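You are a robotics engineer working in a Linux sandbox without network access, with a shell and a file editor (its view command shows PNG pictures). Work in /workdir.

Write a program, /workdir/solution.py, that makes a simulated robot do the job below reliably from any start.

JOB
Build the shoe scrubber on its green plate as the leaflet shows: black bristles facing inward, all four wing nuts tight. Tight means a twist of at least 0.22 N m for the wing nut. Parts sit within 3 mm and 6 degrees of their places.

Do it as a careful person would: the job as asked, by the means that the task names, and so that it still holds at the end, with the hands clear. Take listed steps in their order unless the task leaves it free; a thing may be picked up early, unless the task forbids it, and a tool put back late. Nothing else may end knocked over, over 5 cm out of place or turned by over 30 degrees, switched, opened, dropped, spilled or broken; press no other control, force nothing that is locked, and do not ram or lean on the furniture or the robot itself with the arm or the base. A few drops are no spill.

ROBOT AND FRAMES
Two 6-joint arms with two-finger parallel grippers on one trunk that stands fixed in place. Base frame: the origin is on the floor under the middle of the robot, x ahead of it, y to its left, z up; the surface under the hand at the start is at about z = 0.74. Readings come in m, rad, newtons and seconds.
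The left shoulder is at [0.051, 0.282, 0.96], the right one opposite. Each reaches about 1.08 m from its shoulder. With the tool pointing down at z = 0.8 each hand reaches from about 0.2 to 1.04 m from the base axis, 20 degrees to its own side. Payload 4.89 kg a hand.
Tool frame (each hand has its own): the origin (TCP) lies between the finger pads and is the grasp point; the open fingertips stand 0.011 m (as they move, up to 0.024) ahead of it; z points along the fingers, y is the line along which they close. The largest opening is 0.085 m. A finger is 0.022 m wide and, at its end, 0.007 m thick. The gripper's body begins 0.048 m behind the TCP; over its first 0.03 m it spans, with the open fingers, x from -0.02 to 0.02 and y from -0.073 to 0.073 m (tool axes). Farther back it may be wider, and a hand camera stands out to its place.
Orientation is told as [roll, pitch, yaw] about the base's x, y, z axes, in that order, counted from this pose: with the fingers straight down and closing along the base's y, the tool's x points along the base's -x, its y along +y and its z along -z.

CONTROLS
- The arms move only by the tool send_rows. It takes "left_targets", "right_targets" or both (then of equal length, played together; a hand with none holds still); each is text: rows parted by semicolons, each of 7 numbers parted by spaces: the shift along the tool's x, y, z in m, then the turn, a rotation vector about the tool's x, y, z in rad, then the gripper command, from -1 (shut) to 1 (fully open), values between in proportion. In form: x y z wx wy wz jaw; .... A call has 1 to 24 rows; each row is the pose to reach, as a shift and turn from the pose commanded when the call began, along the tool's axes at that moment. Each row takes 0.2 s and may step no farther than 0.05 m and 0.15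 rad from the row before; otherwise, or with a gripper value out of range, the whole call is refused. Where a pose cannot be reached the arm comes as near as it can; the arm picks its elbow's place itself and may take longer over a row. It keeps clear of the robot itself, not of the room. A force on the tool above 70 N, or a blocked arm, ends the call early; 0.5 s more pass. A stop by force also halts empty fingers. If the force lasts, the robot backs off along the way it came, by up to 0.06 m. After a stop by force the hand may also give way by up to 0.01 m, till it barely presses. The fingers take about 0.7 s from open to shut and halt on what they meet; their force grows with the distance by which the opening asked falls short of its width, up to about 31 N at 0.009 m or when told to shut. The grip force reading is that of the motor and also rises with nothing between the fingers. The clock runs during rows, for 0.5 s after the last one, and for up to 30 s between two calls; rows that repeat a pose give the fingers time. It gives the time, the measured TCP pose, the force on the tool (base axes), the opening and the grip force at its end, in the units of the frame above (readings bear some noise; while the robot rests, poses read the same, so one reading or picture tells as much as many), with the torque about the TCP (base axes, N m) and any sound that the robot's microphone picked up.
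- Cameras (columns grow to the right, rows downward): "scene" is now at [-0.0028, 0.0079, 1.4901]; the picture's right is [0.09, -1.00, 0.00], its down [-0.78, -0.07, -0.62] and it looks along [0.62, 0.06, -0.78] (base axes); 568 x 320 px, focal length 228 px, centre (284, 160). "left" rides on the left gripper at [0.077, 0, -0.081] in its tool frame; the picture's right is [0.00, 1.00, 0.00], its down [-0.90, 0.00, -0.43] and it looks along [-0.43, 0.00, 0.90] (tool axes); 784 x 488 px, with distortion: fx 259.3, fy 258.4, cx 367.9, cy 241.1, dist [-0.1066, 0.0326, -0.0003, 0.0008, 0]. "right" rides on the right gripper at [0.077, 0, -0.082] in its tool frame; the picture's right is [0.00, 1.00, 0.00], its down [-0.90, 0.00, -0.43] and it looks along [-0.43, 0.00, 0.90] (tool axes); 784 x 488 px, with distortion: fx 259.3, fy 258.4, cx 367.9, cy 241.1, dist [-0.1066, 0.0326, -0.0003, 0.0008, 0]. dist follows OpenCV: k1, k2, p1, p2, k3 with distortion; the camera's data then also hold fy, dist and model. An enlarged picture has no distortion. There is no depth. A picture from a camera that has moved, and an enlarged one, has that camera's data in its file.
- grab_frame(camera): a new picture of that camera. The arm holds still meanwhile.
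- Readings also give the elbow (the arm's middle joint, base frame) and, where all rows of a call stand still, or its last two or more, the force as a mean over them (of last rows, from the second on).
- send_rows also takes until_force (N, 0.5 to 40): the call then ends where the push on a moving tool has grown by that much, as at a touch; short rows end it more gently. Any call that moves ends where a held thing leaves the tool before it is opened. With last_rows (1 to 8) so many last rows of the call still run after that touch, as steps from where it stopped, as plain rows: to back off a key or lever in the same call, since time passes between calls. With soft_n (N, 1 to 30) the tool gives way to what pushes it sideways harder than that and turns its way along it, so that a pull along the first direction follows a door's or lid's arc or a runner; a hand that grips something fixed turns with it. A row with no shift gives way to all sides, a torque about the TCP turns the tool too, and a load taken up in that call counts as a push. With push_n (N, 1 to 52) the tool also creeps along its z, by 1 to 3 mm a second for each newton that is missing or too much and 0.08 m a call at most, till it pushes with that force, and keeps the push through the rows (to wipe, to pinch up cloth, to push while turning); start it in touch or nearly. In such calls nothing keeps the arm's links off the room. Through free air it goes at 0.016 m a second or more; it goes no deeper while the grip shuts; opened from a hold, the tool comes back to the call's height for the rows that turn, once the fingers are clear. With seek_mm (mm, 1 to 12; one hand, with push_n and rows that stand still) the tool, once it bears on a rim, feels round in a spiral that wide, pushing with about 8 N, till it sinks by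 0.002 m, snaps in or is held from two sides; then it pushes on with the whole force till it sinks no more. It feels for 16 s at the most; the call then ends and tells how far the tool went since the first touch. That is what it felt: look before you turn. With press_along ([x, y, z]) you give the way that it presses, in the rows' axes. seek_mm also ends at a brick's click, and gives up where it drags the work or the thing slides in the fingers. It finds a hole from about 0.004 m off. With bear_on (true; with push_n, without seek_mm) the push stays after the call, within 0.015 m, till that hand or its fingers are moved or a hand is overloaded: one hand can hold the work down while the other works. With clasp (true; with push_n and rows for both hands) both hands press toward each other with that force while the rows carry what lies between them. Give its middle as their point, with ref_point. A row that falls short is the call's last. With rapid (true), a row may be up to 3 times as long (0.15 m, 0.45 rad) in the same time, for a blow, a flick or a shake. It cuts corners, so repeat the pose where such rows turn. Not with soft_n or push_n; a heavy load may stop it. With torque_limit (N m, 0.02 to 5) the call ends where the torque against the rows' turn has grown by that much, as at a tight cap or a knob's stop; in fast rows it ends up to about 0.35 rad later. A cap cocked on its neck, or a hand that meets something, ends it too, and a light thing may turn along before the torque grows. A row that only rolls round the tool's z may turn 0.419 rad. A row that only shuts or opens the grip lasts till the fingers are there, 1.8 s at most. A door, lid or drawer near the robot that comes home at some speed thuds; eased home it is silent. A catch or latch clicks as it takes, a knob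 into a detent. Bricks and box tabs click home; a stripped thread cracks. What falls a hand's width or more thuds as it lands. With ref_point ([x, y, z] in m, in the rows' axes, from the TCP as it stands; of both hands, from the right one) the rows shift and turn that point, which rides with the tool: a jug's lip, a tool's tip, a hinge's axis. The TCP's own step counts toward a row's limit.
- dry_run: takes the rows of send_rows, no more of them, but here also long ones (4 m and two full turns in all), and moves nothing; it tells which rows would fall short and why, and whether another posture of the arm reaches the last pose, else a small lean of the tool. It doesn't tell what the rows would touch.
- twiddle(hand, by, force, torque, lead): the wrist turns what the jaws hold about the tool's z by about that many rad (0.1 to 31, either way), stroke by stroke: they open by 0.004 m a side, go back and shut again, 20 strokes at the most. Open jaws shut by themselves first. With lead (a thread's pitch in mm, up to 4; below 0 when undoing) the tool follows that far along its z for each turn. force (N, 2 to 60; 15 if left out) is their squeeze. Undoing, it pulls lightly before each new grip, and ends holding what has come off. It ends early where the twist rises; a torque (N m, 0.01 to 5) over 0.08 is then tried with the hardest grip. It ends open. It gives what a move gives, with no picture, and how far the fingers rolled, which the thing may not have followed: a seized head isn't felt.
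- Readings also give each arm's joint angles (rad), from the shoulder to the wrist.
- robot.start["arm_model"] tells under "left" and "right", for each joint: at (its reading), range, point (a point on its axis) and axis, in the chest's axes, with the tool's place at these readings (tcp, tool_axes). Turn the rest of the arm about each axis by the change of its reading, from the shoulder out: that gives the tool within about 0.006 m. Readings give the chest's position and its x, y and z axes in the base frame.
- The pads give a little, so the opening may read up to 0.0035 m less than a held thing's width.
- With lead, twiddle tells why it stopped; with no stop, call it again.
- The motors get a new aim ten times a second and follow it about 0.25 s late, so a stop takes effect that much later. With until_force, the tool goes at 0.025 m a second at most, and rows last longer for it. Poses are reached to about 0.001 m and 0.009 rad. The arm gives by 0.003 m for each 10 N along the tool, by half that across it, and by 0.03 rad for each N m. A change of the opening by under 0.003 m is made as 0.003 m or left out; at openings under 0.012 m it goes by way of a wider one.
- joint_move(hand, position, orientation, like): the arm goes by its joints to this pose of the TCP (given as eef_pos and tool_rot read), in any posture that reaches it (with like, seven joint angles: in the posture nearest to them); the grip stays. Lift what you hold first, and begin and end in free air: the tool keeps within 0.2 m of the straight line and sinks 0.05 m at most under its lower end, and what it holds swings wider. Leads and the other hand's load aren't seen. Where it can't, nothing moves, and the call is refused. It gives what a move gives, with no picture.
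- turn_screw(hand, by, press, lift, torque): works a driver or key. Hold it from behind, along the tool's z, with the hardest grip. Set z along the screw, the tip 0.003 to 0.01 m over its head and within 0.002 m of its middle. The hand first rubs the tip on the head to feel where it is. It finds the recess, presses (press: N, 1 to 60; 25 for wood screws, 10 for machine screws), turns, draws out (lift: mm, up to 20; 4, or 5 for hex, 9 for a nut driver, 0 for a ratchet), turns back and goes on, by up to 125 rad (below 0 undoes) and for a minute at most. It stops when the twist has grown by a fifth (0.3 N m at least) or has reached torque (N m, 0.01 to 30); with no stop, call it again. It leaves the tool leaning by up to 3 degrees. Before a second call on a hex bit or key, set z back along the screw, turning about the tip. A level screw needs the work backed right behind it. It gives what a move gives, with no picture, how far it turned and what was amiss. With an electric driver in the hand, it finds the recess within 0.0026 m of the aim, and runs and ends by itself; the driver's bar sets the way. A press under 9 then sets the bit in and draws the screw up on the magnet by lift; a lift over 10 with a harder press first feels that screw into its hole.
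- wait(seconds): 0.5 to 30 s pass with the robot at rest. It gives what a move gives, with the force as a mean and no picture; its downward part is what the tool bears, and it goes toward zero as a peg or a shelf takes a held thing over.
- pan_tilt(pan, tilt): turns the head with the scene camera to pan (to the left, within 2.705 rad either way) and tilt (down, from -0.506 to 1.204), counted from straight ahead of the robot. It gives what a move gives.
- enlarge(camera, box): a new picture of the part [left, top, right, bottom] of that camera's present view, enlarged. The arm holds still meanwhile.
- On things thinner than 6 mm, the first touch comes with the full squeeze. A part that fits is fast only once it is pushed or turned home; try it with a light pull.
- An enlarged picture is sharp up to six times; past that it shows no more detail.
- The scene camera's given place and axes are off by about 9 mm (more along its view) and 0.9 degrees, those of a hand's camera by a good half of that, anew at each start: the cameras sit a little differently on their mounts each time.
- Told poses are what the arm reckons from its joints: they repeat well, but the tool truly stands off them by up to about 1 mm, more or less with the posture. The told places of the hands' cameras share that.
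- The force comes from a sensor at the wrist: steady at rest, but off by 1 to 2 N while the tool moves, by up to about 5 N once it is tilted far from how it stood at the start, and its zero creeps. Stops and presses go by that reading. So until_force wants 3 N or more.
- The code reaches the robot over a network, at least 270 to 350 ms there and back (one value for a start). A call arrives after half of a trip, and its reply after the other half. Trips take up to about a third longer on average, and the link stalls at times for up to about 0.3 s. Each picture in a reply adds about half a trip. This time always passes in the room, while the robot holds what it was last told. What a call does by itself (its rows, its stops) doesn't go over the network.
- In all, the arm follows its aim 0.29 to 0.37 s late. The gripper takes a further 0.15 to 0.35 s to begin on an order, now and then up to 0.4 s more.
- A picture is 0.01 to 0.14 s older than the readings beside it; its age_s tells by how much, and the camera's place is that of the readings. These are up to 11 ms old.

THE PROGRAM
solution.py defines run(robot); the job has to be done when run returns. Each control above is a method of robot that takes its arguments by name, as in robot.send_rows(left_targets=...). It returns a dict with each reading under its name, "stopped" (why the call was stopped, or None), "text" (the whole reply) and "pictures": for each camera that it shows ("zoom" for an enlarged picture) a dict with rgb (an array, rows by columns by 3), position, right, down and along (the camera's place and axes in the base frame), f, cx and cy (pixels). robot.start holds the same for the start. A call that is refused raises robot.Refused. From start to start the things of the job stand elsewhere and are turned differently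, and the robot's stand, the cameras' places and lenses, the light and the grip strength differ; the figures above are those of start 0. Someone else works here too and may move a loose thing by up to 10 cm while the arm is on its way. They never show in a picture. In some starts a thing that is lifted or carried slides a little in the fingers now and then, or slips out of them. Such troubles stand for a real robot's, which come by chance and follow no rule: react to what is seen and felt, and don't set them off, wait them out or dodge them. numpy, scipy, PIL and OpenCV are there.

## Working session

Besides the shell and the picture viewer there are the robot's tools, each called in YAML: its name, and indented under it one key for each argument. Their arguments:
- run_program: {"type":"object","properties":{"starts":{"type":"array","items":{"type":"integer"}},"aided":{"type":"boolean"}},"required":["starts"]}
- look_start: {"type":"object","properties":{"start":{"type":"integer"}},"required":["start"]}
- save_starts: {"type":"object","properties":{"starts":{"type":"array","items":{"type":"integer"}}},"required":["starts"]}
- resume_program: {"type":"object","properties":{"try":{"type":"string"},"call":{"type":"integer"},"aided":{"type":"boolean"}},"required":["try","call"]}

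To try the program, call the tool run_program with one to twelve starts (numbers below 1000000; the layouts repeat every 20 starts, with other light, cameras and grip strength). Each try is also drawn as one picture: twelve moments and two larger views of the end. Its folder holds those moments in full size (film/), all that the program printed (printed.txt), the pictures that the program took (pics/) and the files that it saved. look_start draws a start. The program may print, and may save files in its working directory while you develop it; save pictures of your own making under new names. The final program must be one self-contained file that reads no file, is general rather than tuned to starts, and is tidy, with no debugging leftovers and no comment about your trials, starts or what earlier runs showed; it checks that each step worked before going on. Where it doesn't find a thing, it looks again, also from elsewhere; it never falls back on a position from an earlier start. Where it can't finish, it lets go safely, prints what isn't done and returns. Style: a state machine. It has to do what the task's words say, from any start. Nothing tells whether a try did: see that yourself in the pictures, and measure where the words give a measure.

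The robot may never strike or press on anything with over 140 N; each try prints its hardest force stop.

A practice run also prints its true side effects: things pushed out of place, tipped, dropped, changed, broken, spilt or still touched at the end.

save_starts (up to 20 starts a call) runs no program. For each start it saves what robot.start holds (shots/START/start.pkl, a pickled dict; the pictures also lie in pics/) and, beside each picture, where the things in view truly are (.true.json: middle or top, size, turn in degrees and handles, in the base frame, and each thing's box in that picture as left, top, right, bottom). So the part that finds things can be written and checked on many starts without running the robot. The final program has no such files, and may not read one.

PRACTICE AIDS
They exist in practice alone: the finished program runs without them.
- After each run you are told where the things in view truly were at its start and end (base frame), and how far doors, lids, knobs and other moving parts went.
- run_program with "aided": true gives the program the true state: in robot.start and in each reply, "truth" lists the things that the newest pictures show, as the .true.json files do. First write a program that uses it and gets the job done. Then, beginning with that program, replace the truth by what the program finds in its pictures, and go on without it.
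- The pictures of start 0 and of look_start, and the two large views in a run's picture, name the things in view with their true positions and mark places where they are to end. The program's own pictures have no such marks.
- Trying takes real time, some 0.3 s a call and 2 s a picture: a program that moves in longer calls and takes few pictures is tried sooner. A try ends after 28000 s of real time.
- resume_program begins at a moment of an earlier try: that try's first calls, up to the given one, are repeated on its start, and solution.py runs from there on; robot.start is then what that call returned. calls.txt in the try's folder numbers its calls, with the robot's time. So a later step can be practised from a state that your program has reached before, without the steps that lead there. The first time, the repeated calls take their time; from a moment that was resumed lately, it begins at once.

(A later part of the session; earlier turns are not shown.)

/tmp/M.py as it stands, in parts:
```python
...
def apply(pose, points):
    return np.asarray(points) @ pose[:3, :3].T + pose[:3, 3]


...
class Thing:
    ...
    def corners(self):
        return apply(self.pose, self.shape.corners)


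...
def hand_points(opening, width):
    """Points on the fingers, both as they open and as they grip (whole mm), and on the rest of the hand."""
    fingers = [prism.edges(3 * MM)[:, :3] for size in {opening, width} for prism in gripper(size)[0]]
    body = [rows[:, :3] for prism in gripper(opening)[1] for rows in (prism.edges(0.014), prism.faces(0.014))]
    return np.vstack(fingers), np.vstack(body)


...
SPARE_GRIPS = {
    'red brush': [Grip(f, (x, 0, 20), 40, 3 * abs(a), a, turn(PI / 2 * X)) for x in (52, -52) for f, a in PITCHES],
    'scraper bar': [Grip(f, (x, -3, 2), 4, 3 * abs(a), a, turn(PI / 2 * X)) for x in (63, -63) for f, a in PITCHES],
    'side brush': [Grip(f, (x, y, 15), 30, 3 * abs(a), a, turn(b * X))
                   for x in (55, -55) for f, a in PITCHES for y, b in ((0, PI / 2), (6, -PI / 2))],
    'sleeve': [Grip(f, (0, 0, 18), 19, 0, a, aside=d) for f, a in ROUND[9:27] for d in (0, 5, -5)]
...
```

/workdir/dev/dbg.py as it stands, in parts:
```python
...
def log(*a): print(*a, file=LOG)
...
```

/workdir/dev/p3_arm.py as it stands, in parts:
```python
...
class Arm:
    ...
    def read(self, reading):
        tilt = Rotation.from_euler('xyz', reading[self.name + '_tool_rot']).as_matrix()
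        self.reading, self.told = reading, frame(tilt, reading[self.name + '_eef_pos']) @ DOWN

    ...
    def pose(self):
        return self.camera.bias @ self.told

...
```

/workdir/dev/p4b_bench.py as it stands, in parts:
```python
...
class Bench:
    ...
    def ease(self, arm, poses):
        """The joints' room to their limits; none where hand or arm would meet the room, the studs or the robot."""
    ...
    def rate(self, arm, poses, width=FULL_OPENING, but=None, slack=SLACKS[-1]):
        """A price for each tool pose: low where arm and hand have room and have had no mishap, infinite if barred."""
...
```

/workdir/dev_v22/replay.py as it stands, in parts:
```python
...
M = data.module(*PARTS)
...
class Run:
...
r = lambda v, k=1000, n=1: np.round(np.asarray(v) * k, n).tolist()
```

run_program:
  starts: [75,76,77,79,70,78,72,66,84]
  aided: true

```text
start 75: the program ran to its end; ended at 2053 s after 872 calls; force stops 0; side effects: none; picture: runs/027_start75/film.png
truly, at the start (base frame, m): green scrubber plate middle [0.661, 0.002, 0.789], turned -86.0 degrees; red bottom brush middle [0.724, 0.186, 0.769], turned -91.0 degrees; red bottom brush middle [0.725, 0.25, 0.769], turned -91.0 degrees; red bottom brush middle [0.726, 0.314, 0.769], turned -91.0 degrees; scraper bar middle [0.598, 0.418, 0.765], turned -155.0 degrees; black side brush middle [0.722, -0.179, 0.764], turned -90.0 degrees; scraper bar middle [0.72, -0.37, 0.766], turned 0.0 degrees; black side brush middle [0.741, -0.285, 0.764], turned 86.0 degrees; spacer sleeve middle [0.445, 0.213, 0.755], turned -69.0 degrees; spacer sleeve middle [0.598, 0.328, 0.764], turned 115.0 degrees; spacer sleeve middle [0.511, 0.209, 0.755], turned 129.0 degrees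; spacer sleeve middle [0.543, 0.321, 0.755], turned 172.0 degrees; wing nut middle [0.505, -0.301, 0.748], turned 115.0 degrees; wing nut middle [0.487, -0.146, 0.748], turned -104.0 degrees; wing nut middle [0.546, -0.193, 0.748], turned 37.0 degrees; wing nut middle [0.571, -0.288, 0.757], turned -170.0 degrees
truly, at the end (base frame, m): green scrubber plate middle [0.661, 0.002, 0.789], turned -86.0 degrees; red bottom brush middle [0.658, 0.052, 0.77], turned -86.0 degrees; red bottom brush middle [0.665, -0.048, 0.77], turned -86.0 degrees; red bottom brush middle [0.661, 0.002, 0.77], turned -86.0 degrees; scraper bar middle [0.744, 0.009, 0.775], turned 94.0 degrees; black side brush middle [0.656, 0.082, 0.807], turned -86.0 degrees; scraper bar middle [0.579, -0.004, 0.775], turned 94.0 degrees; black side brush middle [0.668, -0.077, 0.807], turned 94.0 degrees; spacer sleeve middle [0.751, -0.085, 0.777], turned -81.0 degrees; spacer sleeve middle [0.738, 0.101, 0.777], turned 103.0 degrees; spacer sleeve middle [0.572, 0.089, 0.777], turned 119.0 degrees; spacer sleeve middle [0.586, -0.097, 0.777], turned 131.0 degrees; wing nut middle [0.572, 0.089, 0.833], turned -95.0 degrees; wing nut middle [0.751, -0.085, 0.833], turned 86.0 degrees; wing nut middle [0.738, 0.101, 0.833], turned -36.0 degrees; wing nut middle [0.585, -0.096, 0.833], turned 176.0 degrees
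red brush built in
red brush built in
red brush built in
scraper bar built in
scraper bar built in
pick: the sleeve has moved
sleeve built in
sleeve built in
sleeve built in
sleeve built in
side brush built in
side brush built in
wing nut built in
wing nut built in
wing nut built in
pick: the jaws did not shut on the wing nut as they should
wing nut built in
The shoe scrubber is built.

start 76: the program ran to its end; ended at 2030 s after 868 calls; force stops 0; side effects: none; picture: runs/027_start76/film.png
truly, at the start (base frame, m): green scrubber plate middle [0.602, 0.054, 0.789], turned -93.0 degrees; red bottom brush middle [0.628, 0.238, 0.769], turned -89.0 degrees; red bottom brush middle [0.626, 0.302, 0.769], turned -89.0 degrees; red bottom brush middle [0.624, 0.366, 0.769], turned -89.0 degrees; scraper bar middle [0.676, 0.446, 0.766], turned 8.0 degrees; black side brush middle [0.622, -0.129, 0.764], turned -90.0 degrees; scraper bar middle [0.62, -0.32, 0.766], turned 0.0 degrees; black side brush middle [0.697, -0.23, 0.764], turned -101.0 degrees; spacer sleeve middle [0.464, 0.401, 0.764], turned 152.0 degrees; spacer sleeve middle [0.281, 0.261, 0.755], turned 12.0 degrees; spacer sleeve middle [0.435, 0.336, 0.749], turned 100.0 degrees; spacer sleeve middle [0.41, 0.251, 0.755], turned 152.0 degrees; wing nut middle [0.386, -0.236, 0.748], turned -13.0 degrees; wing nut middle [0.389, -0.32, 0.748], turned 69.0 degrees; wing nut middle [0.431, -0.344, 0.748], turned -88.0 degrees; wing nut middle [0.47, -0.151, 0.757], turned -85.0 degrees
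truly, at the end (base frame, m): green scrubber plate middle [0.602, 0.054, 0.789], turned -93.0 degrees; red bottom brush middle [0.602, 0.054, 0.77], turned -93.0 degrees; red bottom brush middle [0.603, 0.104, 0.77], turned -93.0 degrees; red bottom brush middle [0.599, 0.004, 0.77], turned -93.0 degrees; scraper bar middle [0.685, 0.051, 0.775], turned -93.0 degrees; black side brush middle [0.597, -0.026, 0.807], turned 87.0 degrees; scraper bar middle [0.519, 0.058, 0.775], turned 87.0 degrees; black side brush middle [0.605, 0.134, 0.807], turned -93.0 degrees; spacer sleeve middle [0.689, 0.142, 0.777], turned 120.0 degrees; spacer sleeve middle [0.515, -0.036, 0.777], turned -51.0 degrees; spacer sleeve middle [0.68, -0.044, 0.777], turned 65.0 degrees; spacer sleeve middle [0.523, 0.15, 0.777], turned 136.0 degrees; wing nut middle [0.523, 0.15, 0.833], turned 137.0 degrees; wing nut middle [0.68, -0.043, 0.833], turned -1.0 degrees; wing nut middle [0.514, -0.035, 0.833], turned 180.0 degrees; wing nut middle [0.689, 0.143, 0.833], turned -42.0 degrees
red brush built in
red brush built in
red brush built in
scraper bar built in
scraper bar built in
sleeve built in
sleeve built in
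sleeve built in
sleeve built in
side brush built in
side brush built in
wing nut built in
wing nut built in
pick: the jaws did not shut on the wing nut as they should
wing nut built in
pick: the jaws did not shut on the wing nut as they should
wing nut built in
The shoe scrubber is built.

start 77: the program ran to its end; ended at 4660 s after 1877 calls; force stops 0; side effects: none; picture: runs/027_start77/film.png
truly, at the start (base frame, m): green scrubber plate middle [0.622, 0.155, 0.789], turned -90.0 degrees; red bottom brush middle [0.672, 0.332, 0.769], turned -90.0 degrees; red bottom brush middle [0.672, 0.396, 0.769], turned -90.0 degrees; red bottom brush middle [0.701, 0.486, 0.769], turned 88.0 degrees; scraper bar middle [0.668, 0.549, 0.766], turned -175.0 degrees; black side brush middle [0.672, -0.03, 0.764], turned -90.0 degrees; scraper bar middle [0.753, -0.243, 0.766], turned 38.0 degrees; black side brush middle [0.672, -0.12, 0.764], turned -90.0 degrees; spacer sleeve middle [0.422, 0.494, 0.755], turned 61.0 degrees; spacer sleeve middle [0.404, 0.397, 0.755], turned -112.0 degrees; spacer sleeve middle [0.449, 0.403, 0.755], turned -104.0 degrees; spacer sleeve middle [0.451, 0.452, 0.755], turned 105.0 degrees; wing nut middle [0.484, -0.145, 0.748], turned 76.0 degrees; wing nut middle [0.469, -0.03, 0.748], turned 163.0 degrees; wing nut middle [0.536, -0.098, 0.757], turned -177.0 degrees; wing nut middle [0.442, -0.076, 0.748], turned 43.0 degrees
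truly, at the end (base frame, m): green scrubber plate middle [0.622, 0.155, 0.789], turned -90.0 degrees; red bottom brush middle [0.622, 0.205, 0.77], turned -90.0 degrees; red bottom brush middle [0.622, 0.105, 0.77], turned -90.0 degrees; red bottom brush middle [0.623, 0.155, 0.77], turned 90.0 degrees; scraper bar middle [0.704, 0.155, 0.775], turned 90.0 degrees; black side brush middle [0.623, 0.235, 0.807], turned -90.0 degrees; scraper bar middle [0.54, 0.155, 0.775], turned 90.0 degrees; black side brush middle [0.623, 0.076, 0.807], turned 90.0 degrees; spacer sleeve middle [0.539, 0.062, 0.777], turned 0.0 degrees; spacer sleeve middle [0.539, 0.248, 0.777], turned -112.0 degrees; spacer sleeve middle [0.705, 0.248, 0.777], turned -151.0 degrees; spacer sleeve middle [0.705, 0.061, 0.777], turned 94.0 degrees; wing nut middle [0.372, 0.108, 0.748], turned -91.0 degrees; wing nut middle [0.539, 0.062, 0.833], turned -178.0 degrees; wing nut middle [0.705, 0.062, 0.833], turned 51.0 degrees; wing nut middle [0.705, 0.248, 0.833], turned 156.0 degrees
red brush built in
pick: the red brush has moved
red brush built in
red brush built in
scraper bar built in
scraper bar built in
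sleeve built in
sleeve built in
sleeve built in
sleeve built in
side brush built in
side brush built in
wing nut built in
set_down: the wing nut did not meet the table
wing nut built in
pick: the jaws did not shut on the wing nut as they should
wing nut built in
pick: the jaws did not shut on the wing nut as they should
pick: the jaws did not shut on the wing nut as they should
pick: the jaws did not shut on the wing nut as they should
Not done: wing nut

start 79: the program ran to its end; ended at 2050 s after 832 calls; force stops 0; side effects: none; picture: runs/027_start79/film.png
truly, at the start (base frame, m): green scrubber plate middle [0.615, 0.111, 0.789], turned -173.0 degrees; red bottom brush middle [0.722, 0.281, 0.769], turned -90.0 degrees; red bottom brush middle [0.722, 0.345, 0.769], turned -90.0 degrees; red bottom brush middle [0.723, 0.409, 0.769], turned -90.0 degrees; scraper bar middle [0.561, 0.541, 0.746], turned -177.0 degrees; black side brush middle [0.724, -0.075, 0.764], turned -90.0 degrees; scraper bar middle [0.804, -0.265, 0.766], turned 170.0 degrees; black side brush middle [0.724, -0.165, 0.764], turned -90.0 degrees; spacer sleeve middle [0.485, 0.297, 0.755], turned 48.0 degrees; spacer sleeve middle [0.467, 0.342, 0.755], turned 35.0 degrees; spacer sleeve middle [0.558, 0.329, 0.764], turned 56.0 degrees; spacer sleeve middle [0.411, 0.362, 0.755], turned -105.0 degrees; wing nut middle [0.506, -0.125, 0.748], turned -175.0 degrees; wing nut middle [0.518, -0.068, 0.748], turned 96.0 degrees; wing nut middle [0.585, -0.148, 0.757], turned 171.0 degrees; wing nut middle [0.569, -0.052, 0.757], turned -165.0 degrees
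truly, at the end (base frame, m): green scrubber plate middle [0.615, 0.111, 0.789], turned -173.0 degrees; red bottom brush middle [0.565, 0.104, 0.77], turned -173.0 degrees; red bottom brush middle [0.665, 0.118, 0.77], turned -172.0 degrees; red bottom brush middle [0.615, 0.111, 0.77], turned -172.0 degrees; scraper bar middle [0.604, 0.194, 0.775], turned 8.0 degrees; black side brush middle [0.694, 0.121, 0.807], turned -173.0 degrees; scraper bar middle [0.625, 0.029, 0.775], turned -173.0 degrees; black side brush middle [0.535, 0.101, 0.807], turned 7.0 degrees; spacer sleeve middle [0.533, 0.017, 0.777], turned 56.0 degrees; spacer sleeve middle [0.718, 0.04, 0.777], turned -2.0 degrees; spacer sleeve middle [0.697, 0.205, 0.777], turned 34.0 degrees; spacer sleeve middle [0.513, 0.181, 0.777], turned -127.0 degrees; wing nut middle [0.718, 0.04, 0.833], turned 174.0 degrees; wing nut middle [0.697, 0.205, 0.833], turned 147.0 degrees; wing nut middle [0.533, 0.017, 0.833], turned 11.0 degrees; wing nut middle [0.512, 0.182, 0.833], turned -36.0 degrees
red brush built in
red brush built in
red brush built in
scraper bar built in
scraper bar built in
sleeve built in
sleeve built in
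sleeve built in
sleeve built in
side brush built in
side brush built in
pick: the jaws did not shut on the wing nut as they should
wing nut built in
wing nut built in
wing nut built in
pick: the jaws did not shut on the wing nut as they should
wing nut built in
The shoe scrubber is built.

start 70: the program ran to its end; ended at 1972 s after 833 calls; force stops 0; side effects: none; picture: runs/027_start70/film.png
truly, at the start (base frame, m): green scrubber plate middle [0.698, 0.042, 0.789], turned -90.0 degrees; red bottom brush middle [0.722, 0.232, 0.769], turned -90.0 degrees; red bottom brush middle [0.722, 0.296, 0.769], turned -90.0 degrees; red bottom brush middle [0.722, 0.36, 0.769], turned -90.0 degrees; scraper bar middle [0.752, 0.458, 0.766], turned 158.0 degrees; black side brush middle [0.722, -0.13, 0.764], turned -90.0 degrees; scraper bar middle [0.72, -0.32, 0.766], turned 0.0 degrees; black side brush middle [0.722, -0.22, 0.764], turned -90.0 degrees; spacer sleeve middle [0.507, 0.259, 0.755], turned 143.0 degrees; spacer sleeve middle [0.575, 0.41, 0.764], turned 132.0 degrees; spacer sleeve middle [0.383, 0.354, 0.755], turned 54.0 degrees; spacer sleeve middle [0.531, 0.352, 0.749], turned 93.0 degrees; wing nut middle [0.522, -0.295, 0.748], turned -115.0 degrees; wing nut middle [0.499, -0.149, 0.748], turned -121.0 degrees; wing nut middle [0.586, -0.387, 0.748], turned -141.0 degrees; wing nut middle [0.554, -0.137, 0.757], turned 93.0 degrees
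truly, at the end (base frame, m): green scrubber plate middle [0.698, 0.042, 0.789], turned -90.0 degrees; red bottom brush middle [0.698, 0.092, 0.77], turned -90.0 degrees; red bottom brush middle [0.699, -0.008, 0.77], turned -90.0 degrees; red bottom brush middle [0.698, 0.042, 0.77], turned -90.0 degrees; scraper bar middle [0.781, 0.043, 0.775], turned 91.0 degrees; black side brush middle [0.699, -0.038, 0.807], turned 90.0 degrees; scraper bar middle [0.616, 0.041, 0.775], turned 90.0 degrees; black side brush middle [0.698, 0.122, 0.807], turned -90.0 degrees; spacer sleeve middle [0.615, 0.134, 0.777], turned 129.0 degrees; spacer sleeve middle [0.781, 0.135, 0.777], turned 73.0 degrees; spacer sleeve middle [0.616, -0.051, 0.777], turned 9.0 degrees; spacer sleeve middle [0.782, -0.051, 0.777], turned 157.0 degrees; wing nut middle [0.781, 0.135, 0.833], turned -39.0 degrees; wing nut middle [0.782, -0.051, 0.833], turned 51.0 degrees; wing nut middle [0.615, 0.135, 0.833], turned -41.0 degrees; wing nut middle [0.616, -0.051, 0.833], turned -10.0 degrees
red brush built in
red brush built in
red brush built in
scraper bar built in
inspect: the scraper bar is not where it was
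scraper bar built in
sleeve built in
sleeve built in
sleeve built in
sleeve built in
side brush built in
side brush built in
wing nut built in
wing nut built in
wing nut built in
wing nut built in
The shoe scrubber is built.

start 78: the program ran to its end; ended at 1990 s after 830 calls; force stops 0; side effects: none; picture: runs/027_start78/film.png
truly, at the start (base frame, m): green scrubber plate middle [0.607, -0.046, 0.789], turned 165.0 degrees; red bottom brush middle [0.622, 0.132, 0.769], turned -90.0 degrees; red bottom brush middle [0.622, 0.196, 0.769], turned -90.0 degrees; red bottom brush middle [0.622, 0.26, 0.769], turned -90.0 degrees; scraper bar middle [0.62, 0.33, 0.766], turned 0.0 degrees; black side brush middle [0.622, -0.229, 0.764], turned -90.0 degrees; scraper bar middle [0.62, -0.42, 0.766], turned 0.0 degrees; black side brush middle [0.665, -0.335, 0.764], turned 88.0 degrees; spacer sleeve middle [0.48, 0.323, 0.764], turned -90.0 degrees; spacer sleeve middle [0.402, 0.132, 0.755], turned 150.0 degrees; spacer sleeve middle [0.474, 0.157, 0.764], turned -178.0 degrees; spacer sleeve middle [0.406, 0.183, 0.755], turned 7.0 degrees; wing nut middle [0.467, -0.404, 0.757], turned -106.0 degrees; wing nut middle [0.421, -0.459, 0.748], turned -11.0 degrees; wing nut middle [0.48, -0.351, 0.76], turned 0.0 degrees; wing nut middle [0.44, -0.293, 0.748], turned -118.0 degrees
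truly, at the end (base frame, m): green scrubber plate middle [0.607, -0.046, 0.789], turned 165.0 degrees; red bottom brush middle [0.558, -0.033, 0.77], turned 165.0 degrees; red bottom brush middle [0.607, -0.046, 0.77], turned 165.0 degrees; red bottom brush middle [0.655, -0.059, 0.77], turned 165.0 degrees; scraper bar middle [0.628, 0.034, 0.775], turned -14.0 degrees; black side brush middle [0.53, -0.025, 0.807], turned -15.0 degrees; scraper bar middle [0.585, -0.126, 0.775], turned -15.0 degrees; black side brush middle [0.685, -0.066, 0.807], turned 165.0 degrees; spacer sleeve middle [0.496, -0.102, 0.777], turned -134.0 degrees; spacer sleeve middle [0.718, 0.011, 0.777], turned 164.0 degrees; spacer sleeve middle [0.538, 0.058, 0.777], turned 180.0 degrees; spacer sleeve middle [0.676, -0.149, 0.777], turned -22.0 degrees; wing nut middle [0.538, 0.058, 0.833], turned 126.0 degrees; wing nut middle [0.718, 0.011, 0.833], turned 79.0 degrees; wing nut middle [0.676, -0.15, 0.833], turned -133.0 degrees; wing nut middle [0.496, -0.102, 0.833], turned 167.0 degrees
red brush built in
red brush built in
red brush built in
scraper bar built in
scraper bar built in
sleeve built in
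sleeve built in
sleeve built in
sleeve built in
side brush built in
side brush built in
wing nut built in
wing nut built in
pick: the jaws did not shut on the wing nut as they should
wing nut built in
pick: the jaws did not shut on the wing nut as they should
wing nut built in
The shoe scrubber is built.

start 72: the program ran to its end; ended at 2012 s after 792 calls; force stops 0; side effects: none; picture: runs/027_start72/film.png
truly, at the start (base frame, m): green scrubber plate middle [0.687, 0.051, 0.789], turned -91.0 degrees; red bottom brush middle [0.724, 0.233, 0.769], turned -89.0 degrees; red bottom brush middle [0.723, 0.297, 0.769], turned -89.0 degrees; red bottom brush middle [0.722, 0.361, 0.769], turned -89.0 degrees; scraper bar middle [0.607, 0.493, 0.746], turned -178.0 degrees; black side brush middle [0.722, -0.13, 0.764], turned -90.0 degrees; scraper bar middle [0.766, -0.317, 0.766], turned 163.0 degrees; black side brush middle [0.722, -0.22, 0.764], turned -90.0 degrees; spacer sleeve middle [0.396, 0.23, 0.755], turned 65.0 degrees; spacer sleeve middle [0.579, 0.386, 0.764], turned -43.0 degrees; spacer sleeve middle [0.576, 0.337, 0.764], turned 98.0 degrees; spacer sleeve middle [0.476, 0.375, 0.755], turned 166.0 degrees; wing nut middle [0.534, -0.117, 0.747], turned -43.0 degrees; wing nut middle [0.49, -0.178, 0.748], turned -30.0 degrees; wing nut middle [0.564, -0.21, 0.757], turned 107.0 degrees; wing nut middle [0.564, -0.374, 0.748], turned 53.0 degrees
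truly, at the end (base frame, m): green scrubber plate middle [0.687, 0.051, 0.789], turned -91.0 degrees; red bottom brush middle [0.688, 0.101, 0.77], turned -91.0 degrees; red bottom brush middle [0.687, 0.051, 0.77], turned -91.0 degrees; red bottom brush middle [0.686, 0.001, 0.77], turned -91.0 degrees; scraper bar middle [0.77, 0.05, 0.775], turned 89.0 degrees; black side brush middle [0.686, -0.029, 0.807], turned 89.0 degrees; scraper bar middle [0.605, 0.053, 0.775], turned -91.0 degrees; black side brush middle [0.688, 0.131, 0.807], turned -91.0 degrees; spacer sleeve middle [0.768, -0.043, 0.777], turned 49.0 degrees; spacer sleeve middle [0.605, 0.145, 0.777], turned -104.0 degrees; spacer sleeve middle [0.771, 0.143, 0.777], turned 83.0 degrees; spacer sleeve middle [0.603, -0.041, 0.777], turned 124.0 degrees; wing nut middle [0.771, 0.143, 0.833], turned 139.0 degrees; wing nut middle [0.769, -0.043, 0.833], turned -99.0 degrees; wing nut middle [0.603, -0.041, 0.833], turned 8.0 degrees; wing nut middle [0.605, 0.145, 0.833], turned -140.0 degrees
red brush built in
red brush built in
red brush built in
scraper bar built in
scraper bar built in
sleeve built in
sleeve built in
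sleeve built in
sleeve built in
side brush built in
side brush built in
wing nut built in
wing nut built in
wing nut built in
wing nut built in
The shoe scrubber is built.

start 66: the program ran to its end; ended at 2078 s after 821 calls; force stops 0; side effects: none; picture: runs/027_start66/film.png
truly, at the start (base frame, m): green scrubber plate middle [0.57, 0.006, 0.789], turned -92.0 degrees; red bottom brush middle [0.622, 0.182, 0.769], turned -90.0 degrees; red bottom brush middle [0.622, 0.246, 0.769], turned -90.0 degrees; red bottom brush middle [0.622, 0.31, 0.769], turned -90.0 degrees; scraper bar middle [0.62, 0.38, 0.766], turned 0.0 degrees; black side brush middle [0.622, -0.18, 0.764], turned -90.0 degrees; scraper bar middle [0.62, -0.37, 0.766], turned 0.0 degrees; black side brush middle [0.622, -0.27, 0.764], turned -90.0 degrees; spacer sleeve middle [0.42, 0.344, 0.749], turned 96.0 degrees; spacer sleeve middle [0.379, 0.188, 0.755], turned 19.0 degrees; spacer sleeve middle [0.396, 0.367, 0.755], turned 49.0 degrees; spacer sleeve middle [0.359, 0.232, 0.755], turned 88.0 degrees; wing nut middle [0.433, -0.404, 0.748], turned 46.0 degrees; wing nut middle [0.382, -0.292, 0.748], turned 118.0 degrees; wing nut middle [0.464, -0.23, 0.757], turned 165.0 degrees; wing nut middle [0.425, -0.279, 0.748], turned 69.0 degrees
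truly, at the end (base frame, m): green scrubber plate middle [0.569, 0.006, 0.789], turned -93.0 degrees; red bottom brush middle [0.572, 0.056, 0.77], turned -92.0 degrees; red bottom brush middle [0.57, 0.006, 0.77], turned -92.0 degrees; red bottom brush middle [0.567, -0.043, 0.77], turned -93.0 degrees; scraper bar middle [0.486, 0.01, 0.775], turned -92.0 degrees; black side brush middle [0.566, -0.073, 0.807], turned 87.0 degrees; scraper bar middle [0.653, 0.003, 0.775], turned 87.0 degrees; black side brush middle [0.574, 0.086, 0.807], turned -92.0 degrees; spacer sleeve middle [0.648, -0.09, 0.777], turned -25.0 degrees; spacer sleeve middle [0.656, 0.095, 0.777], turned 32.0 degrees; spacer sleeve middle [0.483, -0.083, 0.777], turned 62.0 degrees; spacer sleeve middle [0.491, 0.103, 0.777], turned 93.0 degrees; wing nut middle [0.482, -0.083, 0.833], turned -179.0 degrees; wing nut middle [0.656, 0.095, 0.833], turned 48.0 degrees; wing nut middle [0.648, -0.09, 0.833], turned -11.0 degrees; wing nut middle [0.491, 0.103, 0.833], turned -42.0 degrees
red brush built in
red brush built in
red brush built in
scraper bar built in
scraper bar built in
sleeve built in
sleeve built in
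sleeve built in
sleeve built in
side brush built in
side brush built in
wing nut built in
wing nut built in
pick: the jaws did not shut on the wing nut as they should
wing nut built in
wing nut built in
The shoe scrubber is built.

start 84: the program ran to its end; ended at 1970 s after 803 calls; force stops 0; side effects: none; picture: runs/027_start84/film.png
truly, at the start (base frame, m): green scrubber plate middle [0.696, 0.111, 0.789], turned -6.0 degrees; red bottom brush middle [0.822, 0.282, 0.769], turned -90.0 degrees; red bottom brush middle [0.822, 0.346, 0.769], turned -90.0 degrees; red bottom brush middle [0.822, 0.41, 0.769], turned -90.0 degrees; scraper bar middle [0.817, 0.465, 0.766], turned -177.0 degrees; black side brush middle [0.822, -0.08, 0.764], turned -90.0 degrees; scraper bar middle [0.821, -0.303, 0.765], turned -53.0 degrees; black side brush middle [0.915, -0.15, 0.764], turned -91.0 degrees; spacer sleeve middle [0.613, 0.285, 0.755], turned 89.0 degrees; spacer sleeve middle [0.657, 0.348, 0.764], turned 78.0 degrees; spacer sleeve middle [0.609, 0.337, 0.755], turned 79.0 degrees; spacer sleeve middle [0.556, 0.31, 0.755], turned -138.0 degrees; wing nut middle [0.628, -0.065, 0.748], turned -113.0 degrees; wing nut middle [0.624, -0.32, 0.748], turned 148.0 degrees; wing nut middle [0.585, -0.191, 0.748], turned 80.0 degrees; wing nut middle [0.618, -0.137, 0.748], turned -25.0 degrees
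truly, at the end (base frame, m): green scrubber plate middle [0.696, 0.111, 0.789], turned -6.0 degrees; red bottom brush middle [0.696, 0.111, 0.77], turned 174.0 degrees; red bottom brush middle [0.646, 0.116, 0.77], turned 174.0 degrees; red bottom brush middle [0.746, 0.106, 0.77], turned 174.0 degrees; scraper bar middle [0.705, 0.194, 0.775], turned 174.0 degrees; black side brush middle [0.617, 0.12, 0.807], turned -6.0 degrees; scraper bar middle [0.687, 0.029, 0.775], turned -6.0 degrees; black side brush middle [0.775, 0.103, 0.807], turned 174.0 degrees; spacer sleeve middle [0.797, 0.184, 0.777], turned 106.0 degrees; spacer sleeve middle [0.595, 0.038, 0.777], turned 57.0 degrees; spacer sleeve middle [0.613, 0.203, 0.777], turned 56.0 degrees; spacer sleeve middle [0.78, 0.019, 0.777], turned -160.0 degrees; wing nut middle [0.797, 0.184, 0.833], turned -33.0 degrees; wing nut middle [0.595, 0.039, 0.833], turned 136.0 degrees; wing nut middle [0.613, 0.204, 0.833], turned 145.0 degrees; wing nut middle [0.78, 0.019, 0.833], turned 177.0 degrees
red brush built in
red brush built in
red brush built in
scraper bar built in
scraper bar built in
sleeve built in
sleeve built in
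sleeve built in
sleeve built in
verify: the side brush is not home
side brush built in
side brush built in
wing nut built in
wing nut built in
wing nut built in
wing nut built in
The shoe scrubber is built.
```

```bash
cd /workdir; cp -r dev dev_v23; f=runs/027_start77/log.txt; n=$(grep -n "TROUBLE the wing nut did not meet" $f | cut -d: -f1); tail -n +$((n-30)) $f | grep -v "^    [a-z#]\|plate share\|feel from.*False\|room\|^carry\|^choose\|^inspect\|jaws 85\|jaws 50\|settle" | cut -c1-150 | head -150
```

```text
verify #463 t=1103 cpu=107 mem=338
  plan wing nut [483.0, -145.0, 748.0] price 91.1 right spare tool z [-0.08, 0.02, -1.0] lean 0
  plan wing nut [536.0, -99.0, 757.0] price 32.4 right spare tool z [0.03, -0.71, -0.71] lean 0
  plan wing nut [468.0, -30.0, 747.0] price 92.6 left spare tool z [-0.02, -0.08, -1.0] lean 0
  examine wing nut q 0.99 moved 2.8 at [538.0, -99.0, 757.0] tilt 90 err [-0.8, -1.0, -0.2] true tilt 90
  plan wing nut [538.0, -99.0, 757.0] price 33.9 right spare tool z [0.03, -0.71, -0.71] lean 0
pick #474 t=1136 cpu=116 mem=338
  jaws 57.9 58.3
  jaws 0 38.3
set_down #482 t=1159 cpu=116 mem=338
  held True share 0.99 off [0.3, 0.3, 1.1, -0.1, 87.2, -4.0] w 38.3 at [351.0, 48.0, 871.0] tilt 5 err [-1.1, -1.7, -0.5] true tilt 0
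  feel from [-103.9, 0.7, -87.3, -2.4, 0.9, -0.8] to [-32.9, 0.3, -27.7, -2.4, -1.1, -0.8] True [-0.7, 0.9, -1.3]
  TROUBLE the wing nut did not meet the table
recover #487 t=1173 cpu=117 mem=338
set_down #491 t=1183 cpu=117 mem=338
  held True share 0.99 off [0.5, 0.2, 1.3, -0.3, 70.5, -7.4] w 38.3 at [371.0, 108.0, 874.0] tilt 1 err [-0.6, -1.6, -0.2] true tilt 5
  feel from [-103.2, 0.6, -89.7, 0.2, 0.5, -0.4] to [-18.1, 0.2, -15.0, -1.8, 1.5, -0.4] True [2.3, -1.0, -2.1]
  jaws 57.9 57.5
survey #498 t=1200 cpu=117 mem=338
  plan wing nut [483.0, -145.0, 748.0] price 98.0 right spare tool z [0.25, -0.06, -0.97] lean 0
  plan wing nut [468.0, -31.0, 748.0] price 96.7 right spare tool z [0.03, 0.08, -1.0] lean 0
  plan wing nut [371.0, 110.0, 751.0] price 5.6 left  tool z [0.0, 0.0, -1.0] lean 0
  examine wing nut q 0.91 moved 0.5 at [371.0, 110.0, 751.0] tilt 0 err [-1.2, 0.3, -0.2] true tilt 0
  plan wing nut [371.0, 110.0, 751.0] price 5.6 left  tool z [-0.0, -0.0, -1.0] lean 0
pick #525 t=1265 cpu=126 mem=338
  jaws 35.4 35.1
  jaws 0 15.9
insert #533 t=1284 cpu=127 mem=338
  held True share 0.99 off [-0.5, 0.0, -0.3, -4.4, -17.9, -1.5] w 15.9 at [704.0, 62.0, 874.0] tilt 1 err [-0.8, 0.4, -0.3] true tilt 0
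  feel from [0.8, 0.3, -44.9, -1.4, 2.1, 1.5] to [0.2, 0.1, -11.5, -1.4, 2.1, 1.5] True [0.9, -0.7, -0.6]
tighten #540 t=1298 cpu=127 mem=338
verify #597 t=1445 cpu=127 mem=338
  plan wing nut [483.0, -145.0, 748.0] price 94.1 right spare tool z [-0.08, 0.02, -1.0] lean 0
  plan wing nut [468.0, -31.0, 748.0] price 92.5 left spare tool z [-0.03, -0.08, -1.0] lean 0
  examine wing nut q 0.97 moved 0.8 at [468.0, -30.0, 748.0] tilt 86 err [-1.0, -0.3, -0.3] true tilt 90
  plan wing nut [468.0, -30.0, 748.0] price 92.9 left spare tool z [-0.03, -0.01, -1.0] lean 0
pick #606 t=1467 cpu=133 mem=338
  jaws 48.6 49.1
  jaws 0 38.9
set_down #614 t=1490 cpu=134 mem=338
  held True share 0.98 off [0.5, 0.2, 0.4, -5.5, -98.0, 9.8] w 38.9 at [371.0, 49.0, 871.0] tilt 96 err [0.1, -0.3, 0.4] true tilt 94
  feel from [1.5, -0.7, -141.9, 0.1, 0.7, -2.7] to [0.5, -0.2, -27.9, -1.9, 0.7, -2.7] True [0.6, -0.4, 0.2]
  jaws 58.6 58.9
  plan wing nut [371.0, 48.0, 748.0] price 31.6 left spare tool z [0.57, 0.0, -0.82] lean 0
  examine wing nut q 0.99 moved 2.4 at [371.0, 46.0, 748.0] tilt 90 err [-1.0, 0.1, -0.1] true tilt 90
  plan wing nut [371.0, 46.0, 748.0] price 81.5 left spare tool z [-0.09, -0.0, -1.0] lean 0
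pick #627 t=1522 cpu=138 mem=338
  jaws 57.9 58.1
  jaws 0 4.3
  jaws 44.9 44.8
  TROUBLE the jaws did not shut on the wing nut as they should
recover #635 t=1542 cpu=139 mem=338
survey #640 t=1554 cpu=139 mem=338
  plan wing nut [484.0, -145.0, 747.0] price 99.3 right spare tool z [-0.08, 0.02, -1.0] lean 0
  plan wing nut [394.0, 52.0, 751.0] price 5.7 right  tool z [-0.0, -0.0, -1.0] lean 0
  examine wing nut q 0.81 moved 0.4 at [394.0, 52.0, 751.0] tilt 0 err [-0.4, -0.2, -0.2] true tilt 0
  plan wing nut [394.0, 52.0, 751.0] price 5.8 right  tool z [-0.0, 0.0, -1.0] lean 0
pick #664 t=1607 cpu=145 mem=338
  jaws 35.4 35.6
  jaws 0 15.9
insert #672 t=1626 cpu=146 mem=338
  held True share 0.95 off [-0.4, -0.0, -0.4, -2.3, -2.9, 5.5] w 15.9 at [538.0, 62.0, 873.0] tilt 0 err [-1.7, -0.2, 0.3] true tilt 1
  feel from [0.3, -0.3, -44.9, -0.3, 2.1, 3.8] to [0.3, -0.3, -18.3, 3.7, 6.1, 1.8] True [-2.8, -0.6, -0.2]
        , [0.0, 1.0, -0.0001], [0.0, 0.0001, 1.0]] | head pan, tilt: [-0.002, 0.902] | stopped in row 2 (right hand): it sank and bears again, or is h
tighten #679 t=1643 cpu=146 mem=338
verify #735 t=1780 cpu=146 mem=338
  plan wing nut [484.0, -145.0, 747.0] price 94.5 right spare tool z [-0.08, 0.02, -1.0] lean 0
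  examine wing nut q 0.98 moved 1.4 at [483.0, -145.0, 748.0] tilt 90 err [-0.8, -0.0, 0.2] true tilt 90
  plan wing nut [483.0, -145.0, 748.0] price 93.9 right spare tool z [0.25, -0.06, -0.97] lean 0
pick #744 t=1801 cpu=150 mem=338
  jaws 58.6 59.1
  jaws 0 38.9
set_down #752 t=1824 cpu=151 mem=338
  held True share 0.99 off [-0.4, 0.1, 0.4, 0.7, 3.6, -0.2] w 38.9 at [371.0, 48.0, 871.0] tilt 90 err [-0.0, -0.5, 0.1] true tilt 90
  feel from [35.2, 0.4, -134.6, -0.8, -1.9, -0.1] to [7.1, -0.1, -25.4, -0.8, -1.9, -0.1] True [-1.3, -1.6, 0.4]
  jaws 58.6 58.9
  plan wing nut [371.0, 49.0, 748.0] price 31.5 left spare tool z [0.58, 0.0, -0.82] lean 0
  examine wing nut q 0.99 moved 3.3 at [371.0, 52.0, 747.0] tilt 90 err [-0.2, -0.3, -0.6] true tilt 90
  plan wing nut [371.0, 52.0, 747.0] price 73.9 left spare tool z [-0.09, -0.0, -1.0] lean 0
pick #767 t=1866 cpu=155 mem=338
  jaws 57.9 58.1
  jaws 0 0.0
  jaws 44.9 44.8
  TROUBLE the jaws did not shut on the wing nut as they should
recover #775 t=1886 cpu=155 mem=338
survey #780 t=1898 cpu=155 mem=338
  plan wing nut [417.0, 59.0, 747.0] price 94.3 left spare tool z [0.03, 0.01, -1.0] lean 0
  examine wing nut q 0.97 moved 0.7 at [417.0, 59.0, 747.0] tilt 123 err [-1.3, -0.0, 0.5] true tilt 120
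  plan wing nut [417.0, 59.0, 747.0] price 94.0 left spare tool z [0.03, 0.01, -1.0] lean 0
pick #806 t=1954 cpu=161 mem=338
  jaws 58.6 58.9
  jaws 0 38.9
set_down #815 t=1979 cpu=162 mem=338
  held True share 0.98 off [0.2, 0.2, -0.0, -1.2, -34.3, 1.3] w 38.9 at [371.0, 168.0, 871.0] tilt 92 err [-0.6, 0.2, 0.8] true tilt 86
  feel from [84.2, -0.2, -111.6, 3.0, 0.5, -0.2] to [16.4, 0.2, -21.9, 3.0, 2.5, -0.2] True [1.3, -0.7, -1.1]
  jaws 58.6 58.9
  plan wing nut [372.0, 168.0, 749.0] price 38.3 left spare tool z [0.57, -0.0, -0.82] lean 0
  examine wing nut q 0.99 moved 2.9 at [372.0, 171.0, 748.0] tilt 90 err [-0.5, 0.1, -0.4] true tilt 90
  plan wing nut [372.0, 171.0, 748.0] price 77.9 left spare tool z [-0.09, 0.0, -1.0] lean 0
pick #829 t=2015 cpu=166 mem=338
  jaws 57.9 58.1
  jaws 0 0.0
  jaws 44.9 44.3
  TROUBLE the jaws did not shut on the wing nut as they should
recover #837 t=2036 cpu=166 mem=338
survey #842 t=2047 cpu=166 mem=338
  plan wing nut [414.0, 187.0, 747.0] price 98.8 left spare tool z [0.03, 0.01, -1.0] lean 0
  examine wing nut q 0.97 moved 1.1 at [414.0, 187.0, 748.0] tilt 123 err [-1.2, 0.1, 0.8] true tilt 120
  plan wing nut [414.0, 187.0, 748.0] price 98.2 left spare tool z [0.03, 0.01, -1.0] lean 0
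pick #867 t=2100 cpu=172 mem=338
  jaws 58.6 58.9
  jaws 0 38.9
set_down #876 t=2125 cpu=172 mem=338
  held True share 0.98 off [-0.2, 0.2, 0.4, -2.1, -38.8, 2.4] w 38.9 at [372.0, 109.0, 871.0] tilt 92 err [-0.5, -0.3, 0.4] true tilt 87
  feel from [84.8, 0.3, -111.9, -1.3, 0.8, 1.4] to [17.4, 0.0, -22.4, -3.3, 0.8, 1.4] True [1.5, 0.4, -0.4]
  jaws 58.6 58.9
  plan wing nut [372.0, 109.0, 749.0] price 38.8 right spare tool z [0.57, -0.0, -0.82] lean 0
  examine wing nut q 0.99 moved 2.7 at [372.0, 111.0, 748.0] tilt 90 err [-0.3, -0.1, -0.2] true tilt 90
  plan wing nut [372.0, 111.0, 748.0] price 81.6 right spare tool z [-0.09, 0.0, -1.0] lean 0
pick #892 t=2170 cpu=176 mem=338
  jaws 57.9 58.1
  jaws 0 0.0
  jaws 44.9 45.1
  TROUBLE the jaws did not shut on the wing nut as they should
recover #900 t=2190 cpu=176 mem=338
survey #905 t=2202 cpu=176 mem=338
  plan wing nut [418.0, 123.0, 746.0] price inf
  examine wing nut q 0.97 moved 2.0 at [417.0, 123.0, 748.0] tilt 123 err [-0.8, -0.7, 0.6] true tilt 120
  plan wing nut [417.0, 123.0, 748.0] price 101.9 left spare tool z [0.03, 0.02, -1.0] lean 0
pick #932 t=2262 cpu=182 mem=338
  jaws 58.6 58.3
  jaws 0 38.9
set_down #941 t=2287 cpu=182 mem=338
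  held True share 0.98 off [0.2, 0.1, -0.2, -0.1, -32.7, -0.5] w 38.9 at [371.0, 109.0, 871.0] tilt 92 err [0.3, -0.5, 1.0] true tilt 86
  feel from [84.2, 0.2, -111.8, 2.6, 1.5, -2.2] to [16.4, -0.6, -21.9, 2.6, 1.5, -2.2] True [1.3, 0.2, -1.5]
  jaws 58.6 58.9
  plan wing nut [371.0, 108.0, 749.0] price 42.9 right spare tool z [0.57, 0.0, -0.82] lean 0
  examine wing nut q 0.99 moved 2.8 at [371.0, 110.0, 748.0] tilt 90 err [-0.6, -0.6, -0.2] true tilt 90
  plan wing nut [371.0, 110.0, 748.0] price 87.0 left spare tool z [-0.57, -0.01, -0.82] lean 0
pick #957 t=2332 cpu=186 mem=338
  jaws 57.9 58.1
  jaws 0 38.3
set_down #966 t=2360 cpu=186 mem=338
  held True share 0.99 off [-0.0, -0.1, 0.6, 2.6, -83.9, -1.4] w 38.3 at [371.0, 108.0, 871.0] tilt 95 err [0.1, 0.2, 0.3] true tilt 91
  feel from [88.5, -0.1, -106.2, 3.5, 0.7, -1.7] to [16.4, -0.3, -18.9, 3.5, 0.7, -1.7] True [1.0, 0.6, -0.8]
  jaws 57.9 57.5
  plan wing nut [371.0, 108.0, 749.0] price 86.5 left spare tool z [-0.57, -0.01, -0.82] lean 0
  examine wing nut q 0.99 moved 1.1 at [371.0, 108.0, 748.0] tilt 90 err [-0.5, 0.1, -0.5] true tilt 90
  plan wing nut [371.0, 108.0, 748.0] price 87.2 left spare tool z [-0.57, 0.0, -0.82] lean 0
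pick #979 t=2390 cpu=190 mem=338
```

```bash
cd /workdir; for f in runs/02[367]_start*/log.txt; do python - $f <<'E'
import sys,re
L=open(sys.argv[1]).read().split('\n')
for i,l in enumerate(L):
    if 'did not shut on the wing' in l:
        ex=[x for x in L[:i] if 'examine' in x][-1]; pl=[x for x in L[:i] if x.startswith('  plan')][-1]; pk=[x for x in L[:i] if x.startswith('pick')][-1]
        print(sys.argv[1][5:16], pk.split()[1], ex[19:], '|', pl[pl.index('price'):], '|', L[i-2].strip())
E
done
```

```text
023_start46 #866 q 0.95 moved 1.9 at [321.0, 1.0, 748.0] tilt 90 err [-0.0, -1.6, 0.2] true tilt 90 | price 85.5 right spare tool z [-0.09, -0.0, -1.0] lean 0 | jaws 0 4.0
023_start58 #949 q 0.99 moved 0.9 at [469.0, -402.0, 757.0] tilt 90 err [0.9, 0.1, -0.2] true tilt 90 | price 73.7 right spare tool z [-0.08, 0.02, -1.0] lean 0 | jaws 0 24.4
023_start58 #1021 q 0.99 moved 3.1 at [358.0, -35.0, 748.0] tilt 90 err [1.0, 0.1, 0.3] true tilt 90 | price 89.2 left spare tool z [-0.09, -0.0, -1.0] lean 0 | jaws 0 24.8
026_start61 #741 q 0.99 moved 3.1 at [358.0, -53.0, 748.0] tilt 90 err [0.5, 0.2, -0.4] true tilt 90 | price 77.6 left spare tool z [-0.09, 0.0, -1.0] lean 0 | jaws 0 0.0
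027_start66 #596 q 0.97 moved 2.7 at [319.0, 2.0, 748.0] tilt 90 err [-0.6, -1.1, -0.1] true tilt 90 | price 81.7 right spare tool z [-0.09, -0.0, -1.0] lean 0 | jaws 0 4.0
027_start75 #710 q 0.99 moved 17.7 at [501.0, -175.0, 748.0] tilt 90 err [-0.7, -0.5, -0.0] true tilt 90 | price 78.3 left spare tool z [0.09, -0.0, -1.0] lean 0 | jaws 0 0.0
027_start76 #593 q 0.99 moved 2.5 at [352.0, -25.0, 747.0] tilt 90 err [0.5, -0.3, -0.6] true tilt 90 | price 81.8 left spare tool z [-0.09, -0.0, -1.0] lean 0 | jaws 0 16.0
027_start76 #732 q 0.99 moved 2.9 at [352.0, -20.0, 747.0] tilt 90 err [0.5, 0.1, -1.1] true tilt 90 | price 74.0 left spare tool z [-0.09, 0.0, -1.0] lean 0 | jaws 0 0.0
027_start77 #627 q 0.99 moved 2.4 at [371.0, 46.0, 748.0] tilt 90 err [-1.0, 0.1, -0.1] true tilt 90 | price 81.5 left spare tool z [-0.09, -0.0, -1.0] lean 0 | jaws 0 4.3
027_start77 #767 q 0.99 moved 3.3 at [371.0, 52.0, 747.0] tilt 90 err [-0.2, -0.3, -0.6] true tilt 90 | price 73.9 left spare tool z [-0.09, -0.0, -1.0] lean 0 | jaws 0 0.0
027_start77 #829 q 0.99 moved 2.9 at [372.0, 171.0, 748.0] tilt 90 err [-0.5, 0.1, -0.4] true tilt 90 | price 77.9 left spare tool z [-0.09, 0.0, -1.0] lean 0 | jaws 0 0.0
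027_start77 #892 q 0.99 moved 2.7 at [372.0, 111.0, 748.0] tilt 90 err [-0.3, -0.1, -0.2] true tilt 90 | price 81.6 right spare tool z [-0.09, 0.0, -1.0] lean 0 | jaws 0 0.0
027_start78 #535 q 0.99 moved 3.3 at [468.0, -402.0, 757.0] tilt 90 err [0.1, -0.2, -0.3] true tilt 90 | price 73.8 right spare tool z [-0.08, 0.02, -1.0] lean 0 | jaws 0 14.8
027_start78 #717 q 0.99 moved 2.8 at [358.0, -30.0, 748.0] tilt 90 err [-0.2, 0.4, -0.0] true tilt 90 | price 77.4 left spare tool z [-0.09, 0.0, -1.0] lean 0 | jaws 0 24.8
027_start79 #384 q 0.84 moved 1.3 at [405.0, -22.0, 751.0] tilt 4 err [-0.3, 0.8, -0.3] true tilt 0 | price 6.1 left  tool z [0.07, -0.0, -1.0] lean 0 | jaws 0 0.0
027_start79 #712 q 0.97 moved 2.9 at [572.0, -52.0, 757.0] tilt 90 err [0.0, 0.5, -0.3] true tilt 90 | price 73.1 right spare tool z [-0.02, 0.08, -1.0] lean 0 | jaws 0 24.1
```

```bash
cd /workdir; cat > dev/nutstats.py <<'E'
import sys,re,glob,collections
T=collections.defaultdict(list)
for f in sorted(sum((glob.glob('/workdir/runs/%s*/log.txt' % a) for a in sys.argv[1:]), [])):
    blocks=re.split(r'\n(?=[a-z_]+ #)', open(f).read())
    for i,b in enumerate(blocks):
        if b.startswith('pick') and 'wing nut' in b and 'spare' in blocks[i-1] and 'jaws 0' in b:
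            z=eval(re.findall(r'tool z (\[.*?\])',blocks[i-1])[-1]); o=re.findall(r'jaws (\S+) ',b); tilt=re.findall(r'true tilt (\d+)',b)[-1]
            w=re.findall(r'jaws 0 (\S+)',b)[0]; op=o[o.index('0')-1]
            slip='left the tool' in ''.join(blocks[i+1:i+3])
            T[(op[-1], 'tilt'+tilt, round(z[2],1))].append(w+'s'*slip)
for k in sorted(T): print(k, len(T[k]), ' '.join(T[k]))
E
python dev/nutstats.py 023 026 027; cd dev; cat > t36.py <<'E'
from replay import *
Z=M.Z
R=Run('027_start77')
for n in (635,775,837,900):
    job=R.job(n,'recover'); t=job.thing; b=job.bench; g=job.grip
    b.mishaps=b.mishaps[:-1]
    G=M.SPARE_GRIPS['wing nut']
    print(n,'nut', r(t.middle), 'up in nut', r(t.pose[2,:3],1,3), 'low', r(t.corners[:,2].min()-M.TABLE), 'axis', r(t.pose[:3,2],1,2), 'grip', G.index(g)-216, r(g.point), g.price)
    for arm in job.arms:
        for k,g in enumerate(G):
            for same in M.HALF_TURNS:
                tool=t.pose@same@g.pose
                if -0.87<tool[2,2]<-0.55 and abs(tool[2,1])<0.1 and arm is job.arm and (tool[:3,2]@t.pose[:3,2])<0:
                    f,bd=M.hand_points(round(g.width*1000+5),round(g.width*1000))
                    e=b.ease(arm,tool[None])[0]
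                    if e>0: print('   ',arm.name,k,r(g.point),'z',r(tool[:3,2],1,2),'finger low',r(M.apply(tool,f)[:,2].min()-M.TABLE),'body',r(M.apply(tool,bd)[:,2].min()-M.TABLE),'rate',b.rate(arm,tool[None],g.width,t).round(1))
    break
E
python t36.py
```

```text
('6', 'tilt120', -1.0) 14 38.7 38.9 39.1 38.8 38.9 38.8 38.8 38.8 38.7 38.8 38.9 38.9 38.9 38.9
('6', 'tilt90', -1.0) 7 38.8 38.7 38.9 38.9 38.9 38.9 38.9
('6', 'tilt90', -0.9) 2 38.9 38.9
('6', 'tilt90', -0.8) 10 39.2 38.6 38.7 39.2 38.8 38.9 38.6 38.7 38.9 38.7
('6', 'tilt90', -0.7) 38 38.8 38.8 38.8 38.8 38.9 38.9 38.6 38.6 38.7 38.9 38.9 38.8 38.7 38.7 38.8 38.8 38.8 38.7 38.7 38.9 38.9 38.8 38.6 38.6 38.8 39.1 38.8 38.7 38.9 38.9 38.9 38.7 38.8 38.8 38.9 38.7 38.9 38.9
('6', 'tilt90', -0.6) 12 38.8 38.9s 38.7 38.8 38.8 38.7 38.8 38.7 38.7 38.9 38.9 38.9
('9', 'tilt90', -1.0) 15 4.0 24.4 24.8 0.0 4.0 0.0 16.0 0.0 4.3 0.0 0.0 0.0 14.8 24.8 24.1
('9', 'tilt90', -0.8) 42 38.3 38.3 38.1 38.1 38.3 38.3 38.3 38.1 38.1 38.3 38.1 38.3 38.3 38.1 38.1 38.1 38.3 38.1 38.1 38.1 38.1 38.1 38.1 38.1 38.1 38.1 38.1 38.1 38.3 38.3 38.3 38.1 38.3 38.3 38.1 38.1 38.1 38.1 38.1 38.1 38.3 38.1
('9', 'tilt90', -0.7) 24 38.4 38.0 38.0s 38.5 38.3 38.1s 38.1 38.0 38.1 38.0 38.0 38.4 38.4 38.5 38.0 38.0 38.0 38.0 38.0 38.1 38.3 38.1 38.1 38.0
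('9', 'tilt90', -0.6) 11 38.3 38.2 38.4s 38.0 38.4 37.8 38.3 38.0 38.4 38.1 38.0
635 nut [370.9, 45.9, 748.0] up in nut [-0.302, 0.953, -0.0] low 0.3 axis [-1.0, -0.01, -0.0] grip 436 [-4.8, 0.0, 17.1] 1.24
    left 408 [4.8, 0.0, 17.1] z [0.57, 0.0, -0.82] finger low -4.1 body 22.4 rate [inf]
    left 409 [5.3, 0.0, 17.6] z [0.57, 0.0, -0.82] finger low -4.0 body 22.5 rate [inf]
    left 410 [1.0, 0.0, 16.5] z [0.57, 0.0, -0.82] finger low -2.4 body 24.1 rate [inf]
    left 411 [1.0, 0.0, 17.2] z [0.57, 0.0, -0.82] finger low -1.9 body 24.6 rate [inf]
    left 412 [-4.8, 0.0, 17.1] z [0.57, 0.0, -0.82] finger low 1.4 body 27.9 rate [3.4]
    left 413 [-5.3, 0.0, 17.6] z [0.57, 0.0, -0.82] finger low 2.1 body 28.6 rate [3.]
    left 414 [-1.0, 0.0, 16.5] z [0.57, 0.0, -0.82] finger low -1.3 body 25.2 rate [inf]
    left 415 [-1.0, 0.0, 17.2] z [0.57, 0.0, -0.82] finger low -0.7 body 25.8 rate [inf]
    left 584 [4.8, 0.0, 17.1] z [0.57, 0.0, -0.82] finger low 1.4 body 27.9 rate [3.1]
    left 585 [5.3, 0.0, 17.6] z [0.57, 0.0, -0.82] finger low 2.1 body 28.6 rate [2.7]
    left 586 [1.0, 0.0, 16.5] z [0.57, 0.0, -0.82] finger low -1.3 body 25.2 rate [inf]
    left 587 [1.0, 0.0, 17.2] z [0.57, 0.0, -0.82] finger low -0.7 body 25.8 rate [inf]
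    left 588 [-4.8, 0.0, 17.1] z [0.57, 0.0, -0.82] finger low -4.1 body 22.4 rate [inf]
    left 589 [-5.3, 0.0, 17.6] z [0.57, 0.0, -0.82] finger low -4.0 body 22.5 rate [inf]
    left 590 [-1.0, 0.0, 16.5] z [0.57, 0.0, -0.82] finger low -2.4 body 24.1 rate [inf]
    left 591 [-1.0, 0.0, 17.2] z [0.57, 0.0, -0.82] finger low -1.9 body 24.6 rate [inf]
```

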